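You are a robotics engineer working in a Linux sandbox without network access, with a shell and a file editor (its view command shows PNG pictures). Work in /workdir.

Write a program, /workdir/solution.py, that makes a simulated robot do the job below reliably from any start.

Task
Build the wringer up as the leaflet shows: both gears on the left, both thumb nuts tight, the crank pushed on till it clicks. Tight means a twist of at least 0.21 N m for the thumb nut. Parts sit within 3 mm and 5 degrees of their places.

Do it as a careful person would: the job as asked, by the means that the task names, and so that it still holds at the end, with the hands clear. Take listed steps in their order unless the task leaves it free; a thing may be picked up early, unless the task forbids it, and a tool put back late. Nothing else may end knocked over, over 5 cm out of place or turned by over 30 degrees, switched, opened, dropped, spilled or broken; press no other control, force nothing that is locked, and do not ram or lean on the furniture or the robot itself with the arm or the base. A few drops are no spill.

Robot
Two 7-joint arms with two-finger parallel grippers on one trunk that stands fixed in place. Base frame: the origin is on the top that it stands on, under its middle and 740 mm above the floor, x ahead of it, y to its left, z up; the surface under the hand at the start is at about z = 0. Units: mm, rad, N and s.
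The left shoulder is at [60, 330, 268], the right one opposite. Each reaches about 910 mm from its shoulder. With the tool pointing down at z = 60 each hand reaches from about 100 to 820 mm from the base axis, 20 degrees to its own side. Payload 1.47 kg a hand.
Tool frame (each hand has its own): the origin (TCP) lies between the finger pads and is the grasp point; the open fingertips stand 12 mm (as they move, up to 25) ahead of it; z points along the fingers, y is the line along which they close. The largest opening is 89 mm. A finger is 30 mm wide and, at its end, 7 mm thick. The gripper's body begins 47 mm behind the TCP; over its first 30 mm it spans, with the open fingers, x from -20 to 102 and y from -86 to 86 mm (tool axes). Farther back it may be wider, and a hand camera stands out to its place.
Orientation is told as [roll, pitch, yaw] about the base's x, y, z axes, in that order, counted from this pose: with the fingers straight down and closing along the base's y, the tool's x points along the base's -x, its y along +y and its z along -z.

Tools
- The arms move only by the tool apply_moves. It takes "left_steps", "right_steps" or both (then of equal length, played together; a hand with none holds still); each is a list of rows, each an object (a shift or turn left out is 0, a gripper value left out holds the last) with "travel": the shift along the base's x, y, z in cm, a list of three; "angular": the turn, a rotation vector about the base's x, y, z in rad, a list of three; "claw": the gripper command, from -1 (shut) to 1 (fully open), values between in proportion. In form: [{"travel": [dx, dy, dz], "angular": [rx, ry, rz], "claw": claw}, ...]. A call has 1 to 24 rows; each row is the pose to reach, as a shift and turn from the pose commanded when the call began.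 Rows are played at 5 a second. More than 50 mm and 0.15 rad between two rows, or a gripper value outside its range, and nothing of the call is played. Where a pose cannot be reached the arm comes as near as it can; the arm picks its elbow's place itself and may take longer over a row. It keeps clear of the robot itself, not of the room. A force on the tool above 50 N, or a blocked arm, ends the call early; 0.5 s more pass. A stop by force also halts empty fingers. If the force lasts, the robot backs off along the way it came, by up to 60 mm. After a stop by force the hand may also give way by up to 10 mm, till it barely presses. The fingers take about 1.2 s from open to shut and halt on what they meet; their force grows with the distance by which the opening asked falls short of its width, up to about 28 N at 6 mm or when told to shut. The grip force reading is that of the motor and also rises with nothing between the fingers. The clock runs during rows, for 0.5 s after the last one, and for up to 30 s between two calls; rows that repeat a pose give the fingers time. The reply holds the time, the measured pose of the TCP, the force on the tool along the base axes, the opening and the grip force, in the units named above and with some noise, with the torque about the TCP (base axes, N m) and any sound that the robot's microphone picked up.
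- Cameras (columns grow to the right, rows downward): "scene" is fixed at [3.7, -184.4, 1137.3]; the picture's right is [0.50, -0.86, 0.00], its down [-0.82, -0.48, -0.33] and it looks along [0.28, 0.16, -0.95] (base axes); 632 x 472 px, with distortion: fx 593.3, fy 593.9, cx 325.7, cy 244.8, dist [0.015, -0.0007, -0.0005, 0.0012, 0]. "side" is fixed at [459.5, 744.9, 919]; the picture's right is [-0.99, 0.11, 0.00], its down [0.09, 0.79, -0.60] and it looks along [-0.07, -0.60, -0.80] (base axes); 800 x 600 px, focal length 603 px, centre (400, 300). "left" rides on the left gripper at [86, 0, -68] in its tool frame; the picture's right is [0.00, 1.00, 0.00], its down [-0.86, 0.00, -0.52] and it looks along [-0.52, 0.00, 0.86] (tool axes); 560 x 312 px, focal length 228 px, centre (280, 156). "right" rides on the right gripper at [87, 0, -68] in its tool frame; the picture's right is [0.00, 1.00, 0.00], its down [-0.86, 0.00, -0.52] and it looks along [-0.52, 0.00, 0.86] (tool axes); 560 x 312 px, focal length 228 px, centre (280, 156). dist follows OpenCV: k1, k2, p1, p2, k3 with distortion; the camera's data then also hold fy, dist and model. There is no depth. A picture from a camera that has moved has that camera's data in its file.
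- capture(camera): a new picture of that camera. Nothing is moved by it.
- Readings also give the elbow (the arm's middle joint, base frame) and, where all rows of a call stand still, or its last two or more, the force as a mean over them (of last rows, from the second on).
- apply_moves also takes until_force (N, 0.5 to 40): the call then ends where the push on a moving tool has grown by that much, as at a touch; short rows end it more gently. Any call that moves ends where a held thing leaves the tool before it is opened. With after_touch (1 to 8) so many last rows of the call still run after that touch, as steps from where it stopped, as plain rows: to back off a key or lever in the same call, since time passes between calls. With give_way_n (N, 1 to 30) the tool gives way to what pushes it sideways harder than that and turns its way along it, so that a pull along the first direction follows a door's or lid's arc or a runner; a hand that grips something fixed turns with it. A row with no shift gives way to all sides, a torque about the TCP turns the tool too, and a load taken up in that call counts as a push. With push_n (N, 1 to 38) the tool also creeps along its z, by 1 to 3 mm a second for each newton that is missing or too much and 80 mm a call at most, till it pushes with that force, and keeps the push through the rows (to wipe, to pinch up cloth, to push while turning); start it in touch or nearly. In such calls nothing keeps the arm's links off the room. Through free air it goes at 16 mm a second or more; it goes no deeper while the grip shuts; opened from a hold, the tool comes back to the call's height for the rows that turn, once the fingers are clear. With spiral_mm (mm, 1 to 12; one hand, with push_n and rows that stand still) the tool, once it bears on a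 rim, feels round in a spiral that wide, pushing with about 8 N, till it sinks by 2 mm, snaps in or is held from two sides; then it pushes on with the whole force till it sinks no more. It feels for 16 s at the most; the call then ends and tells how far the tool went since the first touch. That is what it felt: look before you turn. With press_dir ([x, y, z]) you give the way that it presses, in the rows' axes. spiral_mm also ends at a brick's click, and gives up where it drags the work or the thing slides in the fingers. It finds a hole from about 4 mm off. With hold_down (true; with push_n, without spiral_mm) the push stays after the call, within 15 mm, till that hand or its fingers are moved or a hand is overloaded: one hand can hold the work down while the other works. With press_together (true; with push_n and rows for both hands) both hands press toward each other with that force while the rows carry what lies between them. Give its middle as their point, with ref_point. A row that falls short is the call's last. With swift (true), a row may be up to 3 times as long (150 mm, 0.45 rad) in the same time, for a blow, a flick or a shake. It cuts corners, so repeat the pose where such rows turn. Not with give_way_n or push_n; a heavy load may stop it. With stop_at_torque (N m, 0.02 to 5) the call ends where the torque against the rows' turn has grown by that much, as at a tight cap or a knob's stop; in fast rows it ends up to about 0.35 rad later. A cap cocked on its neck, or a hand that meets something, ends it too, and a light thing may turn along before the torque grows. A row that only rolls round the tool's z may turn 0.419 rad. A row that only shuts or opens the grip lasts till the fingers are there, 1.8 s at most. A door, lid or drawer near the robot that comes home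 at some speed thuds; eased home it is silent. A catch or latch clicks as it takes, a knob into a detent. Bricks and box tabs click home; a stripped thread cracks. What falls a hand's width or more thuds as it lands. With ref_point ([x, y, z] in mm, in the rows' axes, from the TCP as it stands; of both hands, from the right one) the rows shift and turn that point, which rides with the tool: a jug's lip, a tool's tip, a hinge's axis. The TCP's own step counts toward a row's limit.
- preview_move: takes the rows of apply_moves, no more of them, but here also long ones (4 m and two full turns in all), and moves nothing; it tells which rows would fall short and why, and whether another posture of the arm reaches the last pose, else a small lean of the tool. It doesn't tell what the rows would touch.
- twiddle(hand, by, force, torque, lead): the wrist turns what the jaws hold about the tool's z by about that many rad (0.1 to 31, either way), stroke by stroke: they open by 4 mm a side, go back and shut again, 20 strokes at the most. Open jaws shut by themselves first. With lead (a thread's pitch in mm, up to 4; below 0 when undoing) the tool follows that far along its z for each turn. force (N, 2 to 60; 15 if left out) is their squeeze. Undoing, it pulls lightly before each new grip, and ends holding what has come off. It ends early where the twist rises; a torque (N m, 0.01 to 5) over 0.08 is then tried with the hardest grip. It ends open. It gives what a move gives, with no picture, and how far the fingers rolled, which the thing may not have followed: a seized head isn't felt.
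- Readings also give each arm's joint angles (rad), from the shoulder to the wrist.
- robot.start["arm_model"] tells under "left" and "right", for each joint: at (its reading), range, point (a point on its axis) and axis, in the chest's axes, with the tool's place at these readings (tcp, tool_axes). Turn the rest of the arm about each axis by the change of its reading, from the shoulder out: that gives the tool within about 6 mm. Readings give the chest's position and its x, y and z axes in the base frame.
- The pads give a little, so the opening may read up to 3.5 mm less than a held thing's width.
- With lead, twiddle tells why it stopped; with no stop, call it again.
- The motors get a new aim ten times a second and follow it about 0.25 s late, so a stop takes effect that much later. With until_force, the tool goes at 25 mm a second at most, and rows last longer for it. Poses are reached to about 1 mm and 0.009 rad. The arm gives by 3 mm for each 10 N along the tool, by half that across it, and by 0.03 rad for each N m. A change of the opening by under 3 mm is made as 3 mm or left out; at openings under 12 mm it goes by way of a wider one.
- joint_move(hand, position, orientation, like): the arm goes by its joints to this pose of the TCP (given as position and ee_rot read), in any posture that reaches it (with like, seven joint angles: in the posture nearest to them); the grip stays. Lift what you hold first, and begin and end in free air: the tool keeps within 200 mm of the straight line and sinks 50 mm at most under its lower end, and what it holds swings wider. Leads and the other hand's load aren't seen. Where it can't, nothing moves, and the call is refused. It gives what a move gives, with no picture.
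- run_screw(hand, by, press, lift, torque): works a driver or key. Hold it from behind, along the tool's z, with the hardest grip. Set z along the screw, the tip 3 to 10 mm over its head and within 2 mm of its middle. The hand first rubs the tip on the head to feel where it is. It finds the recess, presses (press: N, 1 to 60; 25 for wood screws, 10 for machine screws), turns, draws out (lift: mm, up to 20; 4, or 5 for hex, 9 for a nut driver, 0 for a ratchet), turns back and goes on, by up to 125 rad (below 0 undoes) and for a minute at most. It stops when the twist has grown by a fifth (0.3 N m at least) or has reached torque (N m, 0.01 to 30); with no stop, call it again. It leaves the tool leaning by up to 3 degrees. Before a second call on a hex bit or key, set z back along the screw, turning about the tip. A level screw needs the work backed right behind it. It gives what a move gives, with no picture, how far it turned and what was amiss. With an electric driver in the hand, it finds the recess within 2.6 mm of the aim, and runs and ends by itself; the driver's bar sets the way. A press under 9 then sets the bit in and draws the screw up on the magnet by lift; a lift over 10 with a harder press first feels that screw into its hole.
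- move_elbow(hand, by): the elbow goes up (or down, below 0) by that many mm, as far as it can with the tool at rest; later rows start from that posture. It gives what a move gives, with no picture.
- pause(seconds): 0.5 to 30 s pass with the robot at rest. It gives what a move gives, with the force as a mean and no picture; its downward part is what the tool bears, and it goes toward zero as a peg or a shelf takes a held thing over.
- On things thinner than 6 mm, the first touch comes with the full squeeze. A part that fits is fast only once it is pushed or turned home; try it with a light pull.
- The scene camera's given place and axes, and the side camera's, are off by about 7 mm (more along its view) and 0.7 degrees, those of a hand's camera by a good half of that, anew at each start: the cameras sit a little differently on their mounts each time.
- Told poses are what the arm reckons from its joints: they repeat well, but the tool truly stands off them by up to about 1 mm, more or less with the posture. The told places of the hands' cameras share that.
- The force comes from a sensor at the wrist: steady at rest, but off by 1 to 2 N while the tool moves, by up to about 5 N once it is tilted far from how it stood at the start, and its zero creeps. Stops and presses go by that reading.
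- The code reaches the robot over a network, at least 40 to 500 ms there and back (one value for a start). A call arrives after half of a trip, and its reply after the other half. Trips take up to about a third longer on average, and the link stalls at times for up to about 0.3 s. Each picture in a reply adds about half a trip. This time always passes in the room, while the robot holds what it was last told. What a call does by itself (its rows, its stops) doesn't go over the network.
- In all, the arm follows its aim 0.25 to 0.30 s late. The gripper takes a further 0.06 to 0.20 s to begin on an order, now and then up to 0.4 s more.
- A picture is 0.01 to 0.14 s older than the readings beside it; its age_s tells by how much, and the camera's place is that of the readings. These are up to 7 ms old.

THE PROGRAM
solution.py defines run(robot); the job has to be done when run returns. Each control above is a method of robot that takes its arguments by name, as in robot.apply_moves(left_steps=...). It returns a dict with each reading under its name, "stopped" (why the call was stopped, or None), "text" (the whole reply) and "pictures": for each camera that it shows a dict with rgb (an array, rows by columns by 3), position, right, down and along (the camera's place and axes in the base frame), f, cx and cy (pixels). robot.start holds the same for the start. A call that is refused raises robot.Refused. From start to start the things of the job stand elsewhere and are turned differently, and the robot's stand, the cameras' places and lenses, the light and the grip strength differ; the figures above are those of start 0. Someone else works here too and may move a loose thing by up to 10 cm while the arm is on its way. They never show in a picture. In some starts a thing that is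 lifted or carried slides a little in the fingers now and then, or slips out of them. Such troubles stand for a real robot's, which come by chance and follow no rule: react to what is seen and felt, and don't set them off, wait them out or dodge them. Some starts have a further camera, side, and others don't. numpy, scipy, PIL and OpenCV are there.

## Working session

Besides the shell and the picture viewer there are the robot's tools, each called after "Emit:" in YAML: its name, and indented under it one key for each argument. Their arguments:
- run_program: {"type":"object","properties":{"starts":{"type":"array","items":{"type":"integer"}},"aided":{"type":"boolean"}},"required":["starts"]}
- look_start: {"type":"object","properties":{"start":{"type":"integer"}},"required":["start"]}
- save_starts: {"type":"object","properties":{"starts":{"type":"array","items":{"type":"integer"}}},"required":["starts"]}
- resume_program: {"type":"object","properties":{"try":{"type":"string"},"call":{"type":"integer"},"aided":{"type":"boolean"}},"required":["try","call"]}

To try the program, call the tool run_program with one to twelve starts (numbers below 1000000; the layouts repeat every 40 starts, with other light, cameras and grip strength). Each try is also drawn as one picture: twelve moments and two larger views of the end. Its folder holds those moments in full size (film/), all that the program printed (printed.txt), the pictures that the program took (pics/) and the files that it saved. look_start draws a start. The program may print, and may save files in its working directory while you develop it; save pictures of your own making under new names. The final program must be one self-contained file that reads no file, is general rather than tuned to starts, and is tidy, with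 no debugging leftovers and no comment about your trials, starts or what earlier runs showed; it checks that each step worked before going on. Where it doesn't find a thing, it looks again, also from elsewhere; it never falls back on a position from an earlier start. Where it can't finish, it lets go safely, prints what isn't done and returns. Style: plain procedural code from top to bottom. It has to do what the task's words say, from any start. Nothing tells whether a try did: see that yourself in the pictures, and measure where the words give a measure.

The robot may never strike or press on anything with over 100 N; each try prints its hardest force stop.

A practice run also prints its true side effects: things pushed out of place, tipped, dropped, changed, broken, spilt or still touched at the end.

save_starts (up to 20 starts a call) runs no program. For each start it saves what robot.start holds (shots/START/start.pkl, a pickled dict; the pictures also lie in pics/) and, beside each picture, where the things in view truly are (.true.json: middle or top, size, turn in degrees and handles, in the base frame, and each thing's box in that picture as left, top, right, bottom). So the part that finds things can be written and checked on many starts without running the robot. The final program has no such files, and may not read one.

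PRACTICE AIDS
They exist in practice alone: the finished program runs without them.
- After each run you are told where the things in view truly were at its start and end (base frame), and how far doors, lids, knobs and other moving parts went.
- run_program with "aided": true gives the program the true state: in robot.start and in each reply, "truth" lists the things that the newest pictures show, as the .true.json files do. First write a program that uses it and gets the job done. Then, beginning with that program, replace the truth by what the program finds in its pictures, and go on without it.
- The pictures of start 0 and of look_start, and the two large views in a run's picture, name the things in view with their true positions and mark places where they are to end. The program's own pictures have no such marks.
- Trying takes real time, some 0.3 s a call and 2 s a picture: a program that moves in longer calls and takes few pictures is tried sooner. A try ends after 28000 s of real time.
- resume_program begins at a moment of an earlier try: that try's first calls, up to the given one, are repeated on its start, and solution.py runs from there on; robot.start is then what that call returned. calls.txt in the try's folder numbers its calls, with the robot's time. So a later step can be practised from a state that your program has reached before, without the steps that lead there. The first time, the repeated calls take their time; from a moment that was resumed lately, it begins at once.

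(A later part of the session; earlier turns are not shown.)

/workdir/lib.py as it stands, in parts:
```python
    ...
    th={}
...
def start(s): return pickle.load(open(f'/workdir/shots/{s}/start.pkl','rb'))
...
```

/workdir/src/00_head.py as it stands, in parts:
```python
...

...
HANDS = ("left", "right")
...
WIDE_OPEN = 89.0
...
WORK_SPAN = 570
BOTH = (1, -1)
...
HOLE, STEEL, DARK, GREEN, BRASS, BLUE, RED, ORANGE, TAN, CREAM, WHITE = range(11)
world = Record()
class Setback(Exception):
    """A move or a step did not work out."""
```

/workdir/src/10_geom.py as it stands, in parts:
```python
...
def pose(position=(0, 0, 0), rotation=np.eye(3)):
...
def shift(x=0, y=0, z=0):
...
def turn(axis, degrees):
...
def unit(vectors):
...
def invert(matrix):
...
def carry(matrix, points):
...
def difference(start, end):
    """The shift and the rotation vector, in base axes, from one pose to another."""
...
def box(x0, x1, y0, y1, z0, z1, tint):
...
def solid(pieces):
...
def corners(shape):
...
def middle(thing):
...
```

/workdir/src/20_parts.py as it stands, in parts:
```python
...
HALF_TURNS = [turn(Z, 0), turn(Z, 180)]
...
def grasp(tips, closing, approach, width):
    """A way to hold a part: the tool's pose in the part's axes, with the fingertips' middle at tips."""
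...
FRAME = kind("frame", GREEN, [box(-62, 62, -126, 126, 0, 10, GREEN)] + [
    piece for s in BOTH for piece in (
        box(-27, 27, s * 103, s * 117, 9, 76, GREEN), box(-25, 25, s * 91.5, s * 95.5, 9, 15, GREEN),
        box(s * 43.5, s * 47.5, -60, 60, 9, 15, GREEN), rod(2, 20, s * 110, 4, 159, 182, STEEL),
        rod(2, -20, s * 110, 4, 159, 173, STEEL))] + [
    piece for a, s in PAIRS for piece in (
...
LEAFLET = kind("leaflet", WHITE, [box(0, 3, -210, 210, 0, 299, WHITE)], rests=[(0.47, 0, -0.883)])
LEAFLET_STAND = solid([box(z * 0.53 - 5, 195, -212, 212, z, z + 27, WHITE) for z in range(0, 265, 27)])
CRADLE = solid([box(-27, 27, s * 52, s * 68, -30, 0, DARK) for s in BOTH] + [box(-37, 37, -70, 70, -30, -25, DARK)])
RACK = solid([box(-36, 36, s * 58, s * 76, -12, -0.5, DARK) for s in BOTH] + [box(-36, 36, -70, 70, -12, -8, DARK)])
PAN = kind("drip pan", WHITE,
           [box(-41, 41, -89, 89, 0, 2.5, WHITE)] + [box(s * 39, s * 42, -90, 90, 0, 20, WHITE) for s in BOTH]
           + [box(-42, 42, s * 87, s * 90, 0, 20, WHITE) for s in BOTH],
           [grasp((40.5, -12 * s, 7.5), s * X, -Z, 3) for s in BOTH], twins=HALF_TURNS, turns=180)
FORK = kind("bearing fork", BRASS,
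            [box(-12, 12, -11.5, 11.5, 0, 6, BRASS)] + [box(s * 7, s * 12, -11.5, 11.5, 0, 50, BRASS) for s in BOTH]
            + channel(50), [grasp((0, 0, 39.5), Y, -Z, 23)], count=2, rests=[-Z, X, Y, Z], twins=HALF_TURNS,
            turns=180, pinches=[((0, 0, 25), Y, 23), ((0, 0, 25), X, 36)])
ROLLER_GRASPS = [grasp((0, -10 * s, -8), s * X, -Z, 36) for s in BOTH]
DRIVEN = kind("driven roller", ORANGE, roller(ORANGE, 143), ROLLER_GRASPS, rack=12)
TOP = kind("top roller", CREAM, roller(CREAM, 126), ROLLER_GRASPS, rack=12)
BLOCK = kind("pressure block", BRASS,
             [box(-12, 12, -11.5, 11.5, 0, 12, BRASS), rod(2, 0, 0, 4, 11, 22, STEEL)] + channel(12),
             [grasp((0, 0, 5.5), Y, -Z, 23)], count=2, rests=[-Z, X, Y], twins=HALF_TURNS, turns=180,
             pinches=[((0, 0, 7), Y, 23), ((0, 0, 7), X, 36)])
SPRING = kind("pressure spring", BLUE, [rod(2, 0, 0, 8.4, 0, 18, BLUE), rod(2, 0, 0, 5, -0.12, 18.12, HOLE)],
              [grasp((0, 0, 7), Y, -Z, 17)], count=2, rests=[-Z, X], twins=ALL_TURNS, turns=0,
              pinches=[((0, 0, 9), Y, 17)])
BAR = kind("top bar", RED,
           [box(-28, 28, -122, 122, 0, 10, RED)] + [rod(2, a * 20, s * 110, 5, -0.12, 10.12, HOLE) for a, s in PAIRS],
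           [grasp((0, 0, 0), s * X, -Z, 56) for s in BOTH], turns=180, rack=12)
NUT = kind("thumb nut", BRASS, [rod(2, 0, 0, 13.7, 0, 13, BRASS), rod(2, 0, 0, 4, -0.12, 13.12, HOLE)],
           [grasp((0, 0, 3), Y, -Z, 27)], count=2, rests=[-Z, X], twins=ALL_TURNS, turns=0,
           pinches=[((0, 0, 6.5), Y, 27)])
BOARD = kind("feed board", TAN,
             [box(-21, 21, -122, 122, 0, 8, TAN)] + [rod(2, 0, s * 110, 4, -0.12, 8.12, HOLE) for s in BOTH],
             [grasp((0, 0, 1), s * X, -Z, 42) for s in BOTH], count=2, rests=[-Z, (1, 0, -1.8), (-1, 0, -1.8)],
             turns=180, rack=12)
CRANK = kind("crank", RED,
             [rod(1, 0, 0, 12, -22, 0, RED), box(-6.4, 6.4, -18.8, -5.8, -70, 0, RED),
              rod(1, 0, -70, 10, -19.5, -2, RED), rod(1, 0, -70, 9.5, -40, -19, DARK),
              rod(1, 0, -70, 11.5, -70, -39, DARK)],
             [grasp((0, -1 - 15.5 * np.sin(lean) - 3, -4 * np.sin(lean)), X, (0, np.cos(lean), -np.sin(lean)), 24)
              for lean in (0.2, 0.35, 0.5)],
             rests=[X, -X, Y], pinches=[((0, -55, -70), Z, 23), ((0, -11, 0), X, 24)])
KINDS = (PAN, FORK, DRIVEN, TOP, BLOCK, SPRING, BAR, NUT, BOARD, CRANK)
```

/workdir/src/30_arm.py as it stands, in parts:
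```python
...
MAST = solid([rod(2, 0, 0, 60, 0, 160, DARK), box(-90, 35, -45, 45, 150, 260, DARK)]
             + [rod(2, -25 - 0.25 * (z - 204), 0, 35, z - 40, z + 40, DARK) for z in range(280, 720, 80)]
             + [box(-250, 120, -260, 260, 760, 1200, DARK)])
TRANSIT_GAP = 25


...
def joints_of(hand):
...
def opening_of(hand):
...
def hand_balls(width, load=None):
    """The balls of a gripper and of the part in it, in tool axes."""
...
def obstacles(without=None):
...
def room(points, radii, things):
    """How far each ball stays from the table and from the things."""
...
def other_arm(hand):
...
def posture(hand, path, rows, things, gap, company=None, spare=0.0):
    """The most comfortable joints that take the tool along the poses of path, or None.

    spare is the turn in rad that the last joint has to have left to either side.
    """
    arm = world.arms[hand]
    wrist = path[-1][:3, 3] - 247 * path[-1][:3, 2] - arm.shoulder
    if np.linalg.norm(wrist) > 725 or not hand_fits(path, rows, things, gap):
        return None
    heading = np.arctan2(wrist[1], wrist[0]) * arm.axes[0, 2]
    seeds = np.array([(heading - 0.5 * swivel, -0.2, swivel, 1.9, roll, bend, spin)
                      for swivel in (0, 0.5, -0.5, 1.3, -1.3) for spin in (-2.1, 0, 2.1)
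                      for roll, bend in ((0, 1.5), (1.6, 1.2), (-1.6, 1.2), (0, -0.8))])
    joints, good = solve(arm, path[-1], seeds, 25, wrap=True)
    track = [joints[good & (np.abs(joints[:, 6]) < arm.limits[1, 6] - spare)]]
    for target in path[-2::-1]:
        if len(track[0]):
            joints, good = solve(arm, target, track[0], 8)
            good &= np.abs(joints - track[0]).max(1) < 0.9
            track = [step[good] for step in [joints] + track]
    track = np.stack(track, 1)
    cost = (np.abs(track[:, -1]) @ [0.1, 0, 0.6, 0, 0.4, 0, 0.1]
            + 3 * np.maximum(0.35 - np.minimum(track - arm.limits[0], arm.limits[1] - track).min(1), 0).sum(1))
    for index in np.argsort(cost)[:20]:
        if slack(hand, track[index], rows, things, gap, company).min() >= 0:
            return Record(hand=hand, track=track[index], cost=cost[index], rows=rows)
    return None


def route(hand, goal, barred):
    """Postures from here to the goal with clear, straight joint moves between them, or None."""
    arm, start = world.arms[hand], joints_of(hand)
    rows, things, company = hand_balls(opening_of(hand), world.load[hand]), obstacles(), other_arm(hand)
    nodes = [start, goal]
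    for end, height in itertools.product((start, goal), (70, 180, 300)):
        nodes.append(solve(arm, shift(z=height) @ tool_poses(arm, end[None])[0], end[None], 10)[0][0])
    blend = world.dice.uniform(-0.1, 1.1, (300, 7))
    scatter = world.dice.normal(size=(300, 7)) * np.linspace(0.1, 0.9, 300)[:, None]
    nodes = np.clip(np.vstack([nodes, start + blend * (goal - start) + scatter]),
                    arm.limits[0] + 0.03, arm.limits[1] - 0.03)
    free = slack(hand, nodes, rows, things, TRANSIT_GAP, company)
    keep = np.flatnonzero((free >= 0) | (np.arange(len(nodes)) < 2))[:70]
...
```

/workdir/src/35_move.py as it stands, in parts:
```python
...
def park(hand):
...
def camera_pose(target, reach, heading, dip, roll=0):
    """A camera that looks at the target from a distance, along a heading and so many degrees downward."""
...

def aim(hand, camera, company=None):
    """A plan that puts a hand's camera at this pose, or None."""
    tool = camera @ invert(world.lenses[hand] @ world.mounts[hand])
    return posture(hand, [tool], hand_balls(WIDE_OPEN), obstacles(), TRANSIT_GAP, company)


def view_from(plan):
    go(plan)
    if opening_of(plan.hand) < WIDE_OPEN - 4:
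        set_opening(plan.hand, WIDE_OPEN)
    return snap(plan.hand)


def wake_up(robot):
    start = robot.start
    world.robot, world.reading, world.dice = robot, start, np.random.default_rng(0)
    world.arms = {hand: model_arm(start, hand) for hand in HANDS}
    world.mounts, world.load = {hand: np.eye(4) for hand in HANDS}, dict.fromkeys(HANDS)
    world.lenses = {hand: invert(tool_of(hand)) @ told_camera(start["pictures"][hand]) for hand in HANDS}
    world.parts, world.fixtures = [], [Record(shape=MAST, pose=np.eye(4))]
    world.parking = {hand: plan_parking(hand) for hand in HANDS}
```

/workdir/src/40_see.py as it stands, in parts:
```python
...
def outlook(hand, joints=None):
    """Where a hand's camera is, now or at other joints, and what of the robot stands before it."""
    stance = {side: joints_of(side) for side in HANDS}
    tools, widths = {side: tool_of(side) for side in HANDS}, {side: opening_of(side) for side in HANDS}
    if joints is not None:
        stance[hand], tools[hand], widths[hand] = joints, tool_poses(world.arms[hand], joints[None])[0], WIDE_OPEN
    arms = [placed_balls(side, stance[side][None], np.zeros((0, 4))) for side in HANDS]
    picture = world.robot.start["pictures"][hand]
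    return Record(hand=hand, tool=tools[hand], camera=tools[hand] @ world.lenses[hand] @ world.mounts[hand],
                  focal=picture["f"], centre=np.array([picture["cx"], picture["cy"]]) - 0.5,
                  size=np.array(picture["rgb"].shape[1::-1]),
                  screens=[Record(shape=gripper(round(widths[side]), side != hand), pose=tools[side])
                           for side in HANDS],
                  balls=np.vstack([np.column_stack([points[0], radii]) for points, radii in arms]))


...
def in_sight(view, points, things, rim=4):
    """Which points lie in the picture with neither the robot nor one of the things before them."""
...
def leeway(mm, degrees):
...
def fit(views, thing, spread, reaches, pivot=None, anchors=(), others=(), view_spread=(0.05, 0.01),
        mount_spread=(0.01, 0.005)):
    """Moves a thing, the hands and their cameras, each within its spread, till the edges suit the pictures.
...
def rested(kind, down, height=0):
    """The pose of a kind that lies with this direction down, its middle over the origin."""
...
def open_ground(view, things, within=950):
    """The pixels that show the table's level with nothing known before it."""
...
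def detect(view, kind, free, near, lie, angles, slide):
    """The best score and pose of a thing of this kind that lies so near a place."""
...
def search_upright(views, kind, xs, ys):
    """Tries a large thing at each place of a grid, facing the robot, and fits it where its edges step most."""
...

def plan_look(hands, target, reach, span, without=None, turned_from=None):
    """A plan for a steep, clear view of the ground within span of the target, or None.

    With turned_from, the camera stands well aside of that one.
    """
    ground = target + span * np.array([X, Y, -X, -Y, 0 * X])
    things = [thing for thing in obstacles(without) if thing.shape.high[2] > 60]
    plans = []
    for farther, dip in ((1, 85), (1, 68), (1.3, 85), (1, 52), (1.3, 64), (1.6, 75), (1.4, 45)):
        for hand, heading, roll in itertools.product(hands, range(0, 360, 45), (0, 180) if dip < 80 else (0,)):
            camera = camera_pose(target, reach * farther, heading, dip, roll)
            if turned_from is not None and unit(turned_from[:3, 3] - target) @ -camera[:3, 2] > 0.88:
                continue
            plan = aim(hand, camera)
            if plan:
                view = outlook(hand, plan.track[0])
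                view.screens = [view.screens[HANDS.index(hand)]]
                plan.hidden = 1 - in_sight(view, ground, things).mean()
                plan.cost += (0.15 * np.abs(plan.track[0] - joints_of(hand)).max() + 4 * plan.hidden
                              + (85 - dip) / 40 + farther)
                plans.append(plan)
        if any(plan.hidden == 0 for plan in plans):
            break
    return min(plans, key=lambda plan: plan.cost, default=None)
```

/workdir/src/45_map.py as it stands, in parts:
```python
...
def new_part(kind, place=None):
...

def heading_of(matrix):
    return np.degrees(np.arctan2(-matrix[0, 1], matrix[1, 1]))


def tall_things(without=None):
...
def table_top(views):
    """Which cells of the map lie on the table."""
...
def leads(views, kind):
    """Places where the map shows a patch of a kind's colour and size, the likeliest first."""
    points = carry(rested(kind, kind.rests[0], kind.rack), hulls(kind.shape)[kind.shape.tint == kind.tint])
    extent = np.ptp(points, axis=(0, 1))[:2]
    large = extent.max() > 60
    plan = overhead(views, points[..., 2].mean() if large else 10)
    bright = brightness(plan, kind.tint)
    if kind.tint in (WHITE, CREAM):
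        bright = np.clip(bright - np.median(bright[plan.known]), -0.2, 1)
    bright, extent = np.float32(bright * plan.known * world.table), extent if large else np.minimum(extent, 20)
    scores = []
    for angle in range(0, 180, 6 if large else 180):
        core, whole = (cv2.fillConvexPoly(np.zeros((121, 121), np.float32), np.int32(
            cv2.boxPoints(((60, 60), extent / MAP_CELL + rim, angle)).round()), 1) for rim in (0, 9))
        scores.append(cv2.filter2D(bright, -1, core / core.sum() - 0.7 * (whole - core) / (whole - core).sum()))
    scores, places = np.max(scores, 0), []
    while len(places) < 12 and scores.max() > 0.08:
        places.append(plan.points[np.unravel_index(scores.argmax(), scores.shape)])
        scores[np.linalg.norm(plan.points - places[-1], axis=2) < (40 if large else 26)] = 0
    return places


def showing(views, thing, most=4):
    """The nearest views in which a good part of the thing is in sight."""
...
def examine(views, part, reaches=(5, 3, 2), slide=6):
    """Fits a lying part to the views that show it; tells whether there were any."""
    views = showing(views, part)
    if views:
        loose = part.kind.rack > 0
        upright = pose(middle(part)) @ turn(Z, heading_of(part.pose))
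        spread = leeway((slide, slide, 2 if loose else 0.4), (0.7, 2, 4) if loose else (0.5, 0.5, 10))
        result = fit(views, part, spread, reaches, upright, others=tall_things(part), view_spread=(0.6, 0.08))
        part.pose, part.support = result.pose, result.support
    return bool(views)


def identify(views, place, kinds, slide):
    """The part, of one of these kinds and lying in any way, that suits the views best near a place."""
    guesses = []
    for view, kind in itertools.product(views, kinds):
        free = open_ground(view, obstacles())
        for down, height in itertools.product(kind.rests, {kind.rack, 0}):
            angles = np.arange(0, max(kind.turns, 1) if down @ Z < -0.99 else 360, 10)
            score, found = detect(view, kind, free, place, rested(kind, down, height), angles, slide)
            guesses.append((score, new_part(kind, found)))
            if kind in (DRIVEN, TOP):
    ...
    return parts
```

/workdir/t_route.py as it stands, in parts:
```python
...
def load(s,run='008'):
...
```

```bash
cd /workdir; python3 - <<'E'
s=open('src/45_map.py').read()
a=s.index('def identify(')
s=s[:a]+'''def identify(views, place, kinds):
    """The part, of one of these kinds and lying in any way, that suits the views best near a place."""
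    guesses = []
    for view, kind in itertools.product(views, kinds):
        free, slide = open_ground(view, obstacles()), 38 if is_large(kind) else 22
        centre = pose(kind.shape.centre[kind.shape.tint == kind.tint].mean(0))
        for down, height in itertools.product(kind.rests, {kind.rack, 0}):
            angles = np.arange(0, max(kind.turns, 1) if down @ Z < -0.99 else 360, 10)
            score, found = detect(view, kind, free, place, rested(kind, down, height), angles, slide)
            guesses.append((score, new_part(kind, found)))
            if kind.turns == 360:
                about = pose((found @ centre)[:3, 3])
                guesses.append((score, new_part(kind, about @ HALF_TURNS[1] @ invert(about) @ found)))
    parts = [part for _, part in sorted(guesses, key=lambda guess: -guess[0])[:6 * len(views)]]
    for part in parts:
        examine(views, part)
    return max(parts, key=lambda part: part.support + 0.04 * part.pose[2, 2])


def missing(kinds):
    return [part for part in world.parts if part.kind in kinds and not part.sure]


def claim(found):
    """Enters a sighting in the map, with the rack that it lies on."""
    for part in missing([found.kind])[:1]:
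        part.pose, part.support, part.sure = found.pose, found.support, True
        level = pose(part.pose[:3, 3]) @ turn(Z, heading_of(part.pose))
        if part.kind.rack and carry(part.pose, corners(part.shape))[:, 2].min() > 7:
            world.racks.append(Record(shape=CRADLE if part.kind in (DRIVEN, TOP) else RACK, pose=level))


def look_closely(place, kinds):
    """Looks at a place, from up to three sides, till it is clear what lies there; gives the views."""
    views = []
    for enough in (0.86, 0.74, 0.62):
        plan = plan_look(place, 280 if is_large(kinds[0]) else 200, 25, [view.camera for view in views])
        if plan is None:
            break
        views.append(view_from(plan))
        found = identify(views, place, kinds)
        if found.support > enough:
            claim(found)
        if not 0.25 + 0.1 * len(views) < found.support <= enough:
            break
    return views


def follow_leads(views):
    fresh = []
    for kinds in FAMILIES:
        if views and missing(kinds):
            for place in leads(views, kinds[0])[:len(missing(kinds)) + 2]:
                if missing(kinds) and room(place[None], 0, [part for part in world.parts if part.sure]) > 4:
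                    fresh += look_closely(place, kinds)
    return fresh


def survey(centre, scatter):
    """Views of the whole table from high above."""
    views = []
    for hand in HANDS:
        side = np.sign(world.arms[hand].shoulder[1])
        for x, y in ((190, 560), (470, 500), (470, 170), (200, 130)):
            target = np.array([x, centre + side * y, 0]) + world.dice.uniform(-1, 1, 3) * [scatter, scatter, 0]
            plans = aims(hand, target, ((450, 85), (520, 70)))
            if plans:
                views.append(view_from(min(plans, key=effort)))
        park(hand)
    return views


def calibrate(views):
    """Looks at the frame from very different sides, to learn how the cameras sit on the hands."""
    for hand in HANDS:
        plans = aims(hand, middle(world.frame), ((290, 55), (300, 85), (380, 45), (480, 35)))
        chosen = sorted(plans, key=effort)[:1]
        while len(chosen) < min(5, len(plans)):
            chosen.append(max(plans, key=lambda plan: min(
                np.linalg.norm(difference(plan.path[0], other.path[0])[1]) for other in chosen) - 0.5 * plan.cost))
        views += [view_from(plan) for plan in chosen]
        park(hand)
    result = fit(views, world.frame, leeway((5, 5, 0.6), (0.05, 0.05, 2)), (6, 4, 3, 2, 2), others=[world.leaflet],
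                 view_spread=(0.5, 0.08), mount_spread=((3, 3, 6), 0.4))
    world.frame.pose, world.mounts = result.pose, result.mounts
    for view in views:
        view.camera = view.told @ world.mounts[view.hand]


def map_table():
    """Finds the frame, the leaflet and the parts. What lies beyond them is kept clear of, unseen."""
    unknown = Record(shape=solid([box(220, 1200, -1500, 1500, 0, 270, DARK)]), pose=np.eye(4))
    world.fixtures.append(unknown)
    for hand in HANDS:
        park(hand)
    views = []
    for scatter in (0, 80, 120):
        views += survey(0, scatter)
        frame = search_upright(views, FRAME, np.arange(150, 650, 10), np.arange(-600, 600, 10))
        x, y = frame.pose[:2, 3]
        leaflet = search_upright(views, LEAFLET, x + np.arange(100, 500, 10), y + np.arange(-300, 300, 10))
        if min(frame.support, leaflet.support) > 0.4:
            break
    else:
        raise Setback("the frame and its leaflet were not found")
    world.frame = Record(shape=FRAME.shape, pose=frame.pose)
    world.leaflet = Record(shape=LEAFLET_STAND, pose=shift(*leaflet.pose[:2, 3]) @ turn(Z, heading_of(leaflet.pose)))
    unknown.shape = solid([box(220, 1200, y + side * WORK_SPAN, y + side * 2000, 0, 270, DARK) for side in BOTH])
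    world.unknown, world.fixtures = [unknown], [world.fixtures[0], world.frame, world.leaflet]
    calibrate(views)
    world.table = table_top(views)
    world.parts = [new_part(kind) for kind in KINDS for _ in range(kind.count)]
    follow_leads(follow_leads(views))


def find_again(part):
    """Looks for a part where it was last known to be, and then all over the table."""
    for scatter in (None, 40, 80, 120):
        if scatter:
            views = survey(np.clip(world.frame.pose[1, 3], -200, 200), scatter)
        else:
            plan = part.pose is not None and plan_look(middle(part) * [1, 1, 0], 360, 110, [])
            views = [view_from(plan)] if plan else []
        follow_leads(views)
        if part.sure:
            return
    raise Setback(f"the {part.kind.name} was not found")
'''
s=s.replace('''def heading_of(''','''def is_large(kind):
    return np.max(kind.shape.high - kind.shape.low) > 60


def heading_of(''')
s=s.replace('''    extent = np.ptp(points, axis=(0, 1))[:2]
    large = extent.max() > 60
''','''    extent, large = np.ptp(points, axis=(0, 1))[:2], is_large(kind)
''')
s=s.replace('''    """Fits a lying part to the views that show it; tells whether there were any."""
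    views = showing(views, part)
''','''    """Fits a lying part to the views that show it."""
    views, part.support = showing(views, part), 0
''').replace('''        part.pose, part.support = result.pose, result.support
    return bool(views)
''','''        part.pose, part.support = result.pose, result.support
''')
open('src/45_map.py','w').write(s)

s=open('src/40_see.py').read()
a=s.index('def plan_look(')
s=s[:a]+'''def plan_look(target, reach, span, aside_of):
    """A plan for a steep, clear view of the ground within span of the target, well aside of some cameras; or None."""
    ground = target + span * np.array([X, Y, -X, -Y, 0 * X])
    plans = []
    for farther, dip in ((1, 80), (1, 62), (1.3, 80), (1, 48), (1.3, 60), (1.6, 72), (1.5, 42)):
        for plan in aims("left", target, [(reach * farther, dip)]) + aims("right", target, [(reach * farther, dip)]):
            view = outlook(plan.hand, plan.track[0])
            view.screens = [view.screens[HANDS.index(plan.hand)]]
            if all(unit(target - camera[:3, 3]) @ view.camera[:3, 2] < 0.86 for camera in aside_of):
                plan.hidden = 1 - in_sight(view, ground, tall_things()).mean()
                plan.cost += 4 * plan.hidden + farther - dip / 40
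                plans.append(plan)
        if any(plan.hidden == 0 for plan in plans):
            break
    return min(plans, key=effort, default=None)
'''
s=s.replace('''    picture = world.robot.start["pictures"][hand]
    return Record(hand=hand, tool=tools[hand], camera=tools[hand] @ world.lenses[hand] @ world.mounts[hand],
                  focal=picture["f"], centre=np.array([picture["cx"], picture["cy"]]) - 0.5,
                  size=np.array(picture["rgb"].shape[1::-1]),
''','''    return Record(hand=hand, tool=tools[hand], camera=tools[hand] @ world.lenses[hand] @ world.mounts[hand],
                  **world.optics[hand],
''')
open('src/40_see.py','w').write(s)

s=open('src/35_move.py').read()
a=s.index('def aim(');b=s.index('def view_from(')
s=s[:a]+'''def aim(hand, camera, company=None):
    """A plan that puts a hand's camera at this pose, or None."""
    tool = camera @ invert(world.lenses[hand] @ world.mounts[hand])
    return posture(hand, [tool], hand_balls(WIDE_OPEN), obstacles() + world.unknown + [CLUTTER], TRANSIT_GAP, company)


def aims(hand, target, stances):
    """The plans that look at a target from all round, for pairs of distance and dip."""
    cameras = [camera_pose(target, reach, heading, dip, roll)
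               for (reach, dip), heading, roll in itertools.product(stances, range(0, 360, 45), (0, 180))]
    return list(filter(None, (aim(hand, camera) for camera in cameras)))


def effort(plan):
    return plan.cost + 0.15 * np.abs(plan.track[0] - joints_of(plan.hand)).max()


'''+s[b:]
s=s.replace('''    world.parts, world.fixtures = [], [Record(shape=MAST, pose=np.eye(4))]
''','''    world.optics = {hand: {"focal": picture["f"], "centre": np.array([picture["cx"], picture["cy"]]) - 0.5,
                           "size": np.array(picture["rgb"].shape[1::-1])}
                    for hand, picture in start["pictures"].items()}
    world.parts, world.racks, world.unknown, world.fixtures = [], [], [], [Record(shape=MAST, pose=np.eye(4))]
    world.way_out = dict.fromkeys(HANDS)
''')
open('src/35_move.py','w').write(s)

s=open('src/30_arm.py').read()
s=s.replace("TRANSIT_GAP = 25\n","CLUTTER = Record(shape=solid([box(-200, 1200, -1500, 1500, -50, 45, DARK)]), pose=np.eye(4))\nTRANSIT_GAP = 25\n")
s=s.replace("return Record(hand=hand, track=track[index], cost=cost[index], rows=rows)","return Record(hand=hand, path=path, track=track[index], cost=cost[index], rows=rows)")
s=s.replace("    rows, things, company = hand_balls(opening_of(hand), world.load[hand]), obstacles(), other_arm(hand)\n","    rows, company = hand_balls(opening_of(hand), world.load[hand]), other_arm(hand)\n    things = obstacles() + world.unknown + [CLUTTER]\n")
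open('src/30_arm.py','w').write(s)

s=open('src/20_parts.py').read()
s=s.replace("[grasp((0, 0, 7), Y, -Z, 17)]","[grasp((0, 0, 10.5), Y, -Z, 17)]")
s=s.replace("[grasp((0, 0, 5.5), Y, -Z, 23)]","[grasp((0, 0, 6), Y, -Z, 23)]")
s=s.replace("ROLLER_GRASPS, rack=12)","ROLLER_GRASPS, rack=12, pinches=[((0, 0, 0), X, 36)])")
s=s.replace("twins=HALF_TURNS, turns=180)\nFORK","twins=HALF_TURNS, turns=180,\n           pinches=[((s * 40.5, 0, 13), X, 3) for s in BOTH] + [((0, s * 88.5, 13), Y, 3) for s in BOTH])\nFORK")
s=s.replace("for s in BOTH], turns=180, rack=12)","for s in BOTH], turns=180, rack=12,\n           pinches=[((0, 0, 5), X, 56)])")
s=s.replace("             turns=180, rack=12)\nCRANK","             turns=180, rack=12, pinches=[((0, 0, 4), X, 42)])\nCRANK")
s=s.replace("KINDS = (PAN, FORK, DRIVEN, TOP, BLOCK, SPRING, BAR, NUT, BOARD, CRANK)\n","FAMILIES = [BOARD], [BAR], [DRIVEN], [TOP], [PAN], [CRANK], [FORK, BLOCK, NUT], [SPRING]\nKINDS = sum(FAMILIES, [])\n")
open('src/20_parts.py','w').write(s)
E
grep -n "class Setback" -B3 -A3 src/00_head.py; python3 -c "
from lib import *
st=start(0); print(st.keys())
d=pickle.load(open('runs/008_start3/data.pkl','rb'))[0][0][3]; print({k:(v if k!='truth' else 0) for k,v in d.items()})"
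```

```text
29-world = Record()
30-
31-
32:class Setback(Exception):
33-    """A move or a step did not work out."""
34-
35-
dict_keys(['stopped', 'text', 'time', 'left_position', 'left_ee_rot', 'left_ft_force', 'left_moment', 'left_gripper_width', 'left_grasp_force', 'left_joint angles', 'left_elbow', 'right_position', 'right_ee_rot', 'right_ft_force', 'right_moment', 'right_gripper_width', 'right_grasp_force', 'right_joint angles', 'right_elbow', 'chest position', 'chest axes', 'pictures', 'arm_model'])
{'stopped': None, 'text': 'time: 10.3\nleft_position: [190.5, 685.0, 405.8]\nleft_ee_rot: [0.002, 0.192, -1.571]\nleft_ft_force: [0.2, -0.1, 0.0]\nleft_mean force: [0.22, -0.09, 0.07]\nleft_moment: [0.02, 0.02, 0.02]\nleft_gripper_width: 88.8\nleft_grasp_force: 0.0\nleft_joint angles: [-1.171, -0.457, -0.003, 2.019, -0.075, 1.401, 0.403]\nleft_elbow: [27.8, 254.1, 554.1]\nright_position: [250.5, -569.8, 398.3]\nright_ee_rot: [0.002, -0.002, 1.573]\nright_ft_force: [-0.3, 0.0, 0.0]\nright_mean force: [-0.21, -0.02, -0.01]\nright_moment: [-0.01, -0.04, 0.0]\nright_gripper_width: 88.8\nright_grasp_force: 0.1\nright_joint angles: [-0.873, -0.541, -0.017, 2.049, -0.01, 1.637, 0.681]\nright_elbow: [-8.9, -248.9, 545.9]\nchest position: [0.2, 0.1, 268.1]\nchest axes: [[1.0, 0.0, 0.0], [0.0, 1.0, 0.0], [0.0, 0.0, 1.0]]', 'time': 10.3, 'left_position': [190.5, 685.0, 405.8], 'left_ee_rot': [0.002, 0.192, -1.571], 'left_ft_force': [0.2, -0.1, 0.0], 'left_mean force': [0.22, -0.09, 0.07], 'left_moment': [0.02, 0.02, 0.02], 'left_gripper_width': 88.8, 'left_grasp_force': 0.0, 'left_joint angles': [-1.171, -0.457, -0.003, 2.019, -0.075, 1.401, 0.403], 'left_elbow': [27.8, 254.1, 554.1], 'right_position': [250.5, -569.8, 398.3], 'right_ee_rot': [0.002, -0.002, 1.573], 'right_ft_force':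 [-0.3, 0.0, 0.0], 'right_mean force': [-0.21, -0.02, -0.01], 'right_moment': [-0.01, -0.04, 0.0], 'right_gripper_width': 88.8, 'right_grasp_force': 0.1, 'right_joint angles': [-0.873, -0.541, -0.017, 2.049, -0.01, 1.637, 0.681], 'right_elbow': [-8.9, -248.9, 545.9], 'chest position': [0.2, 0.1, 268.1], 'chest axes': [[1.0, 0.0, 0.0], [0.0, 1.0, 0.0], [0.0, 0.0, 1.0]], 'truth': 0}
```

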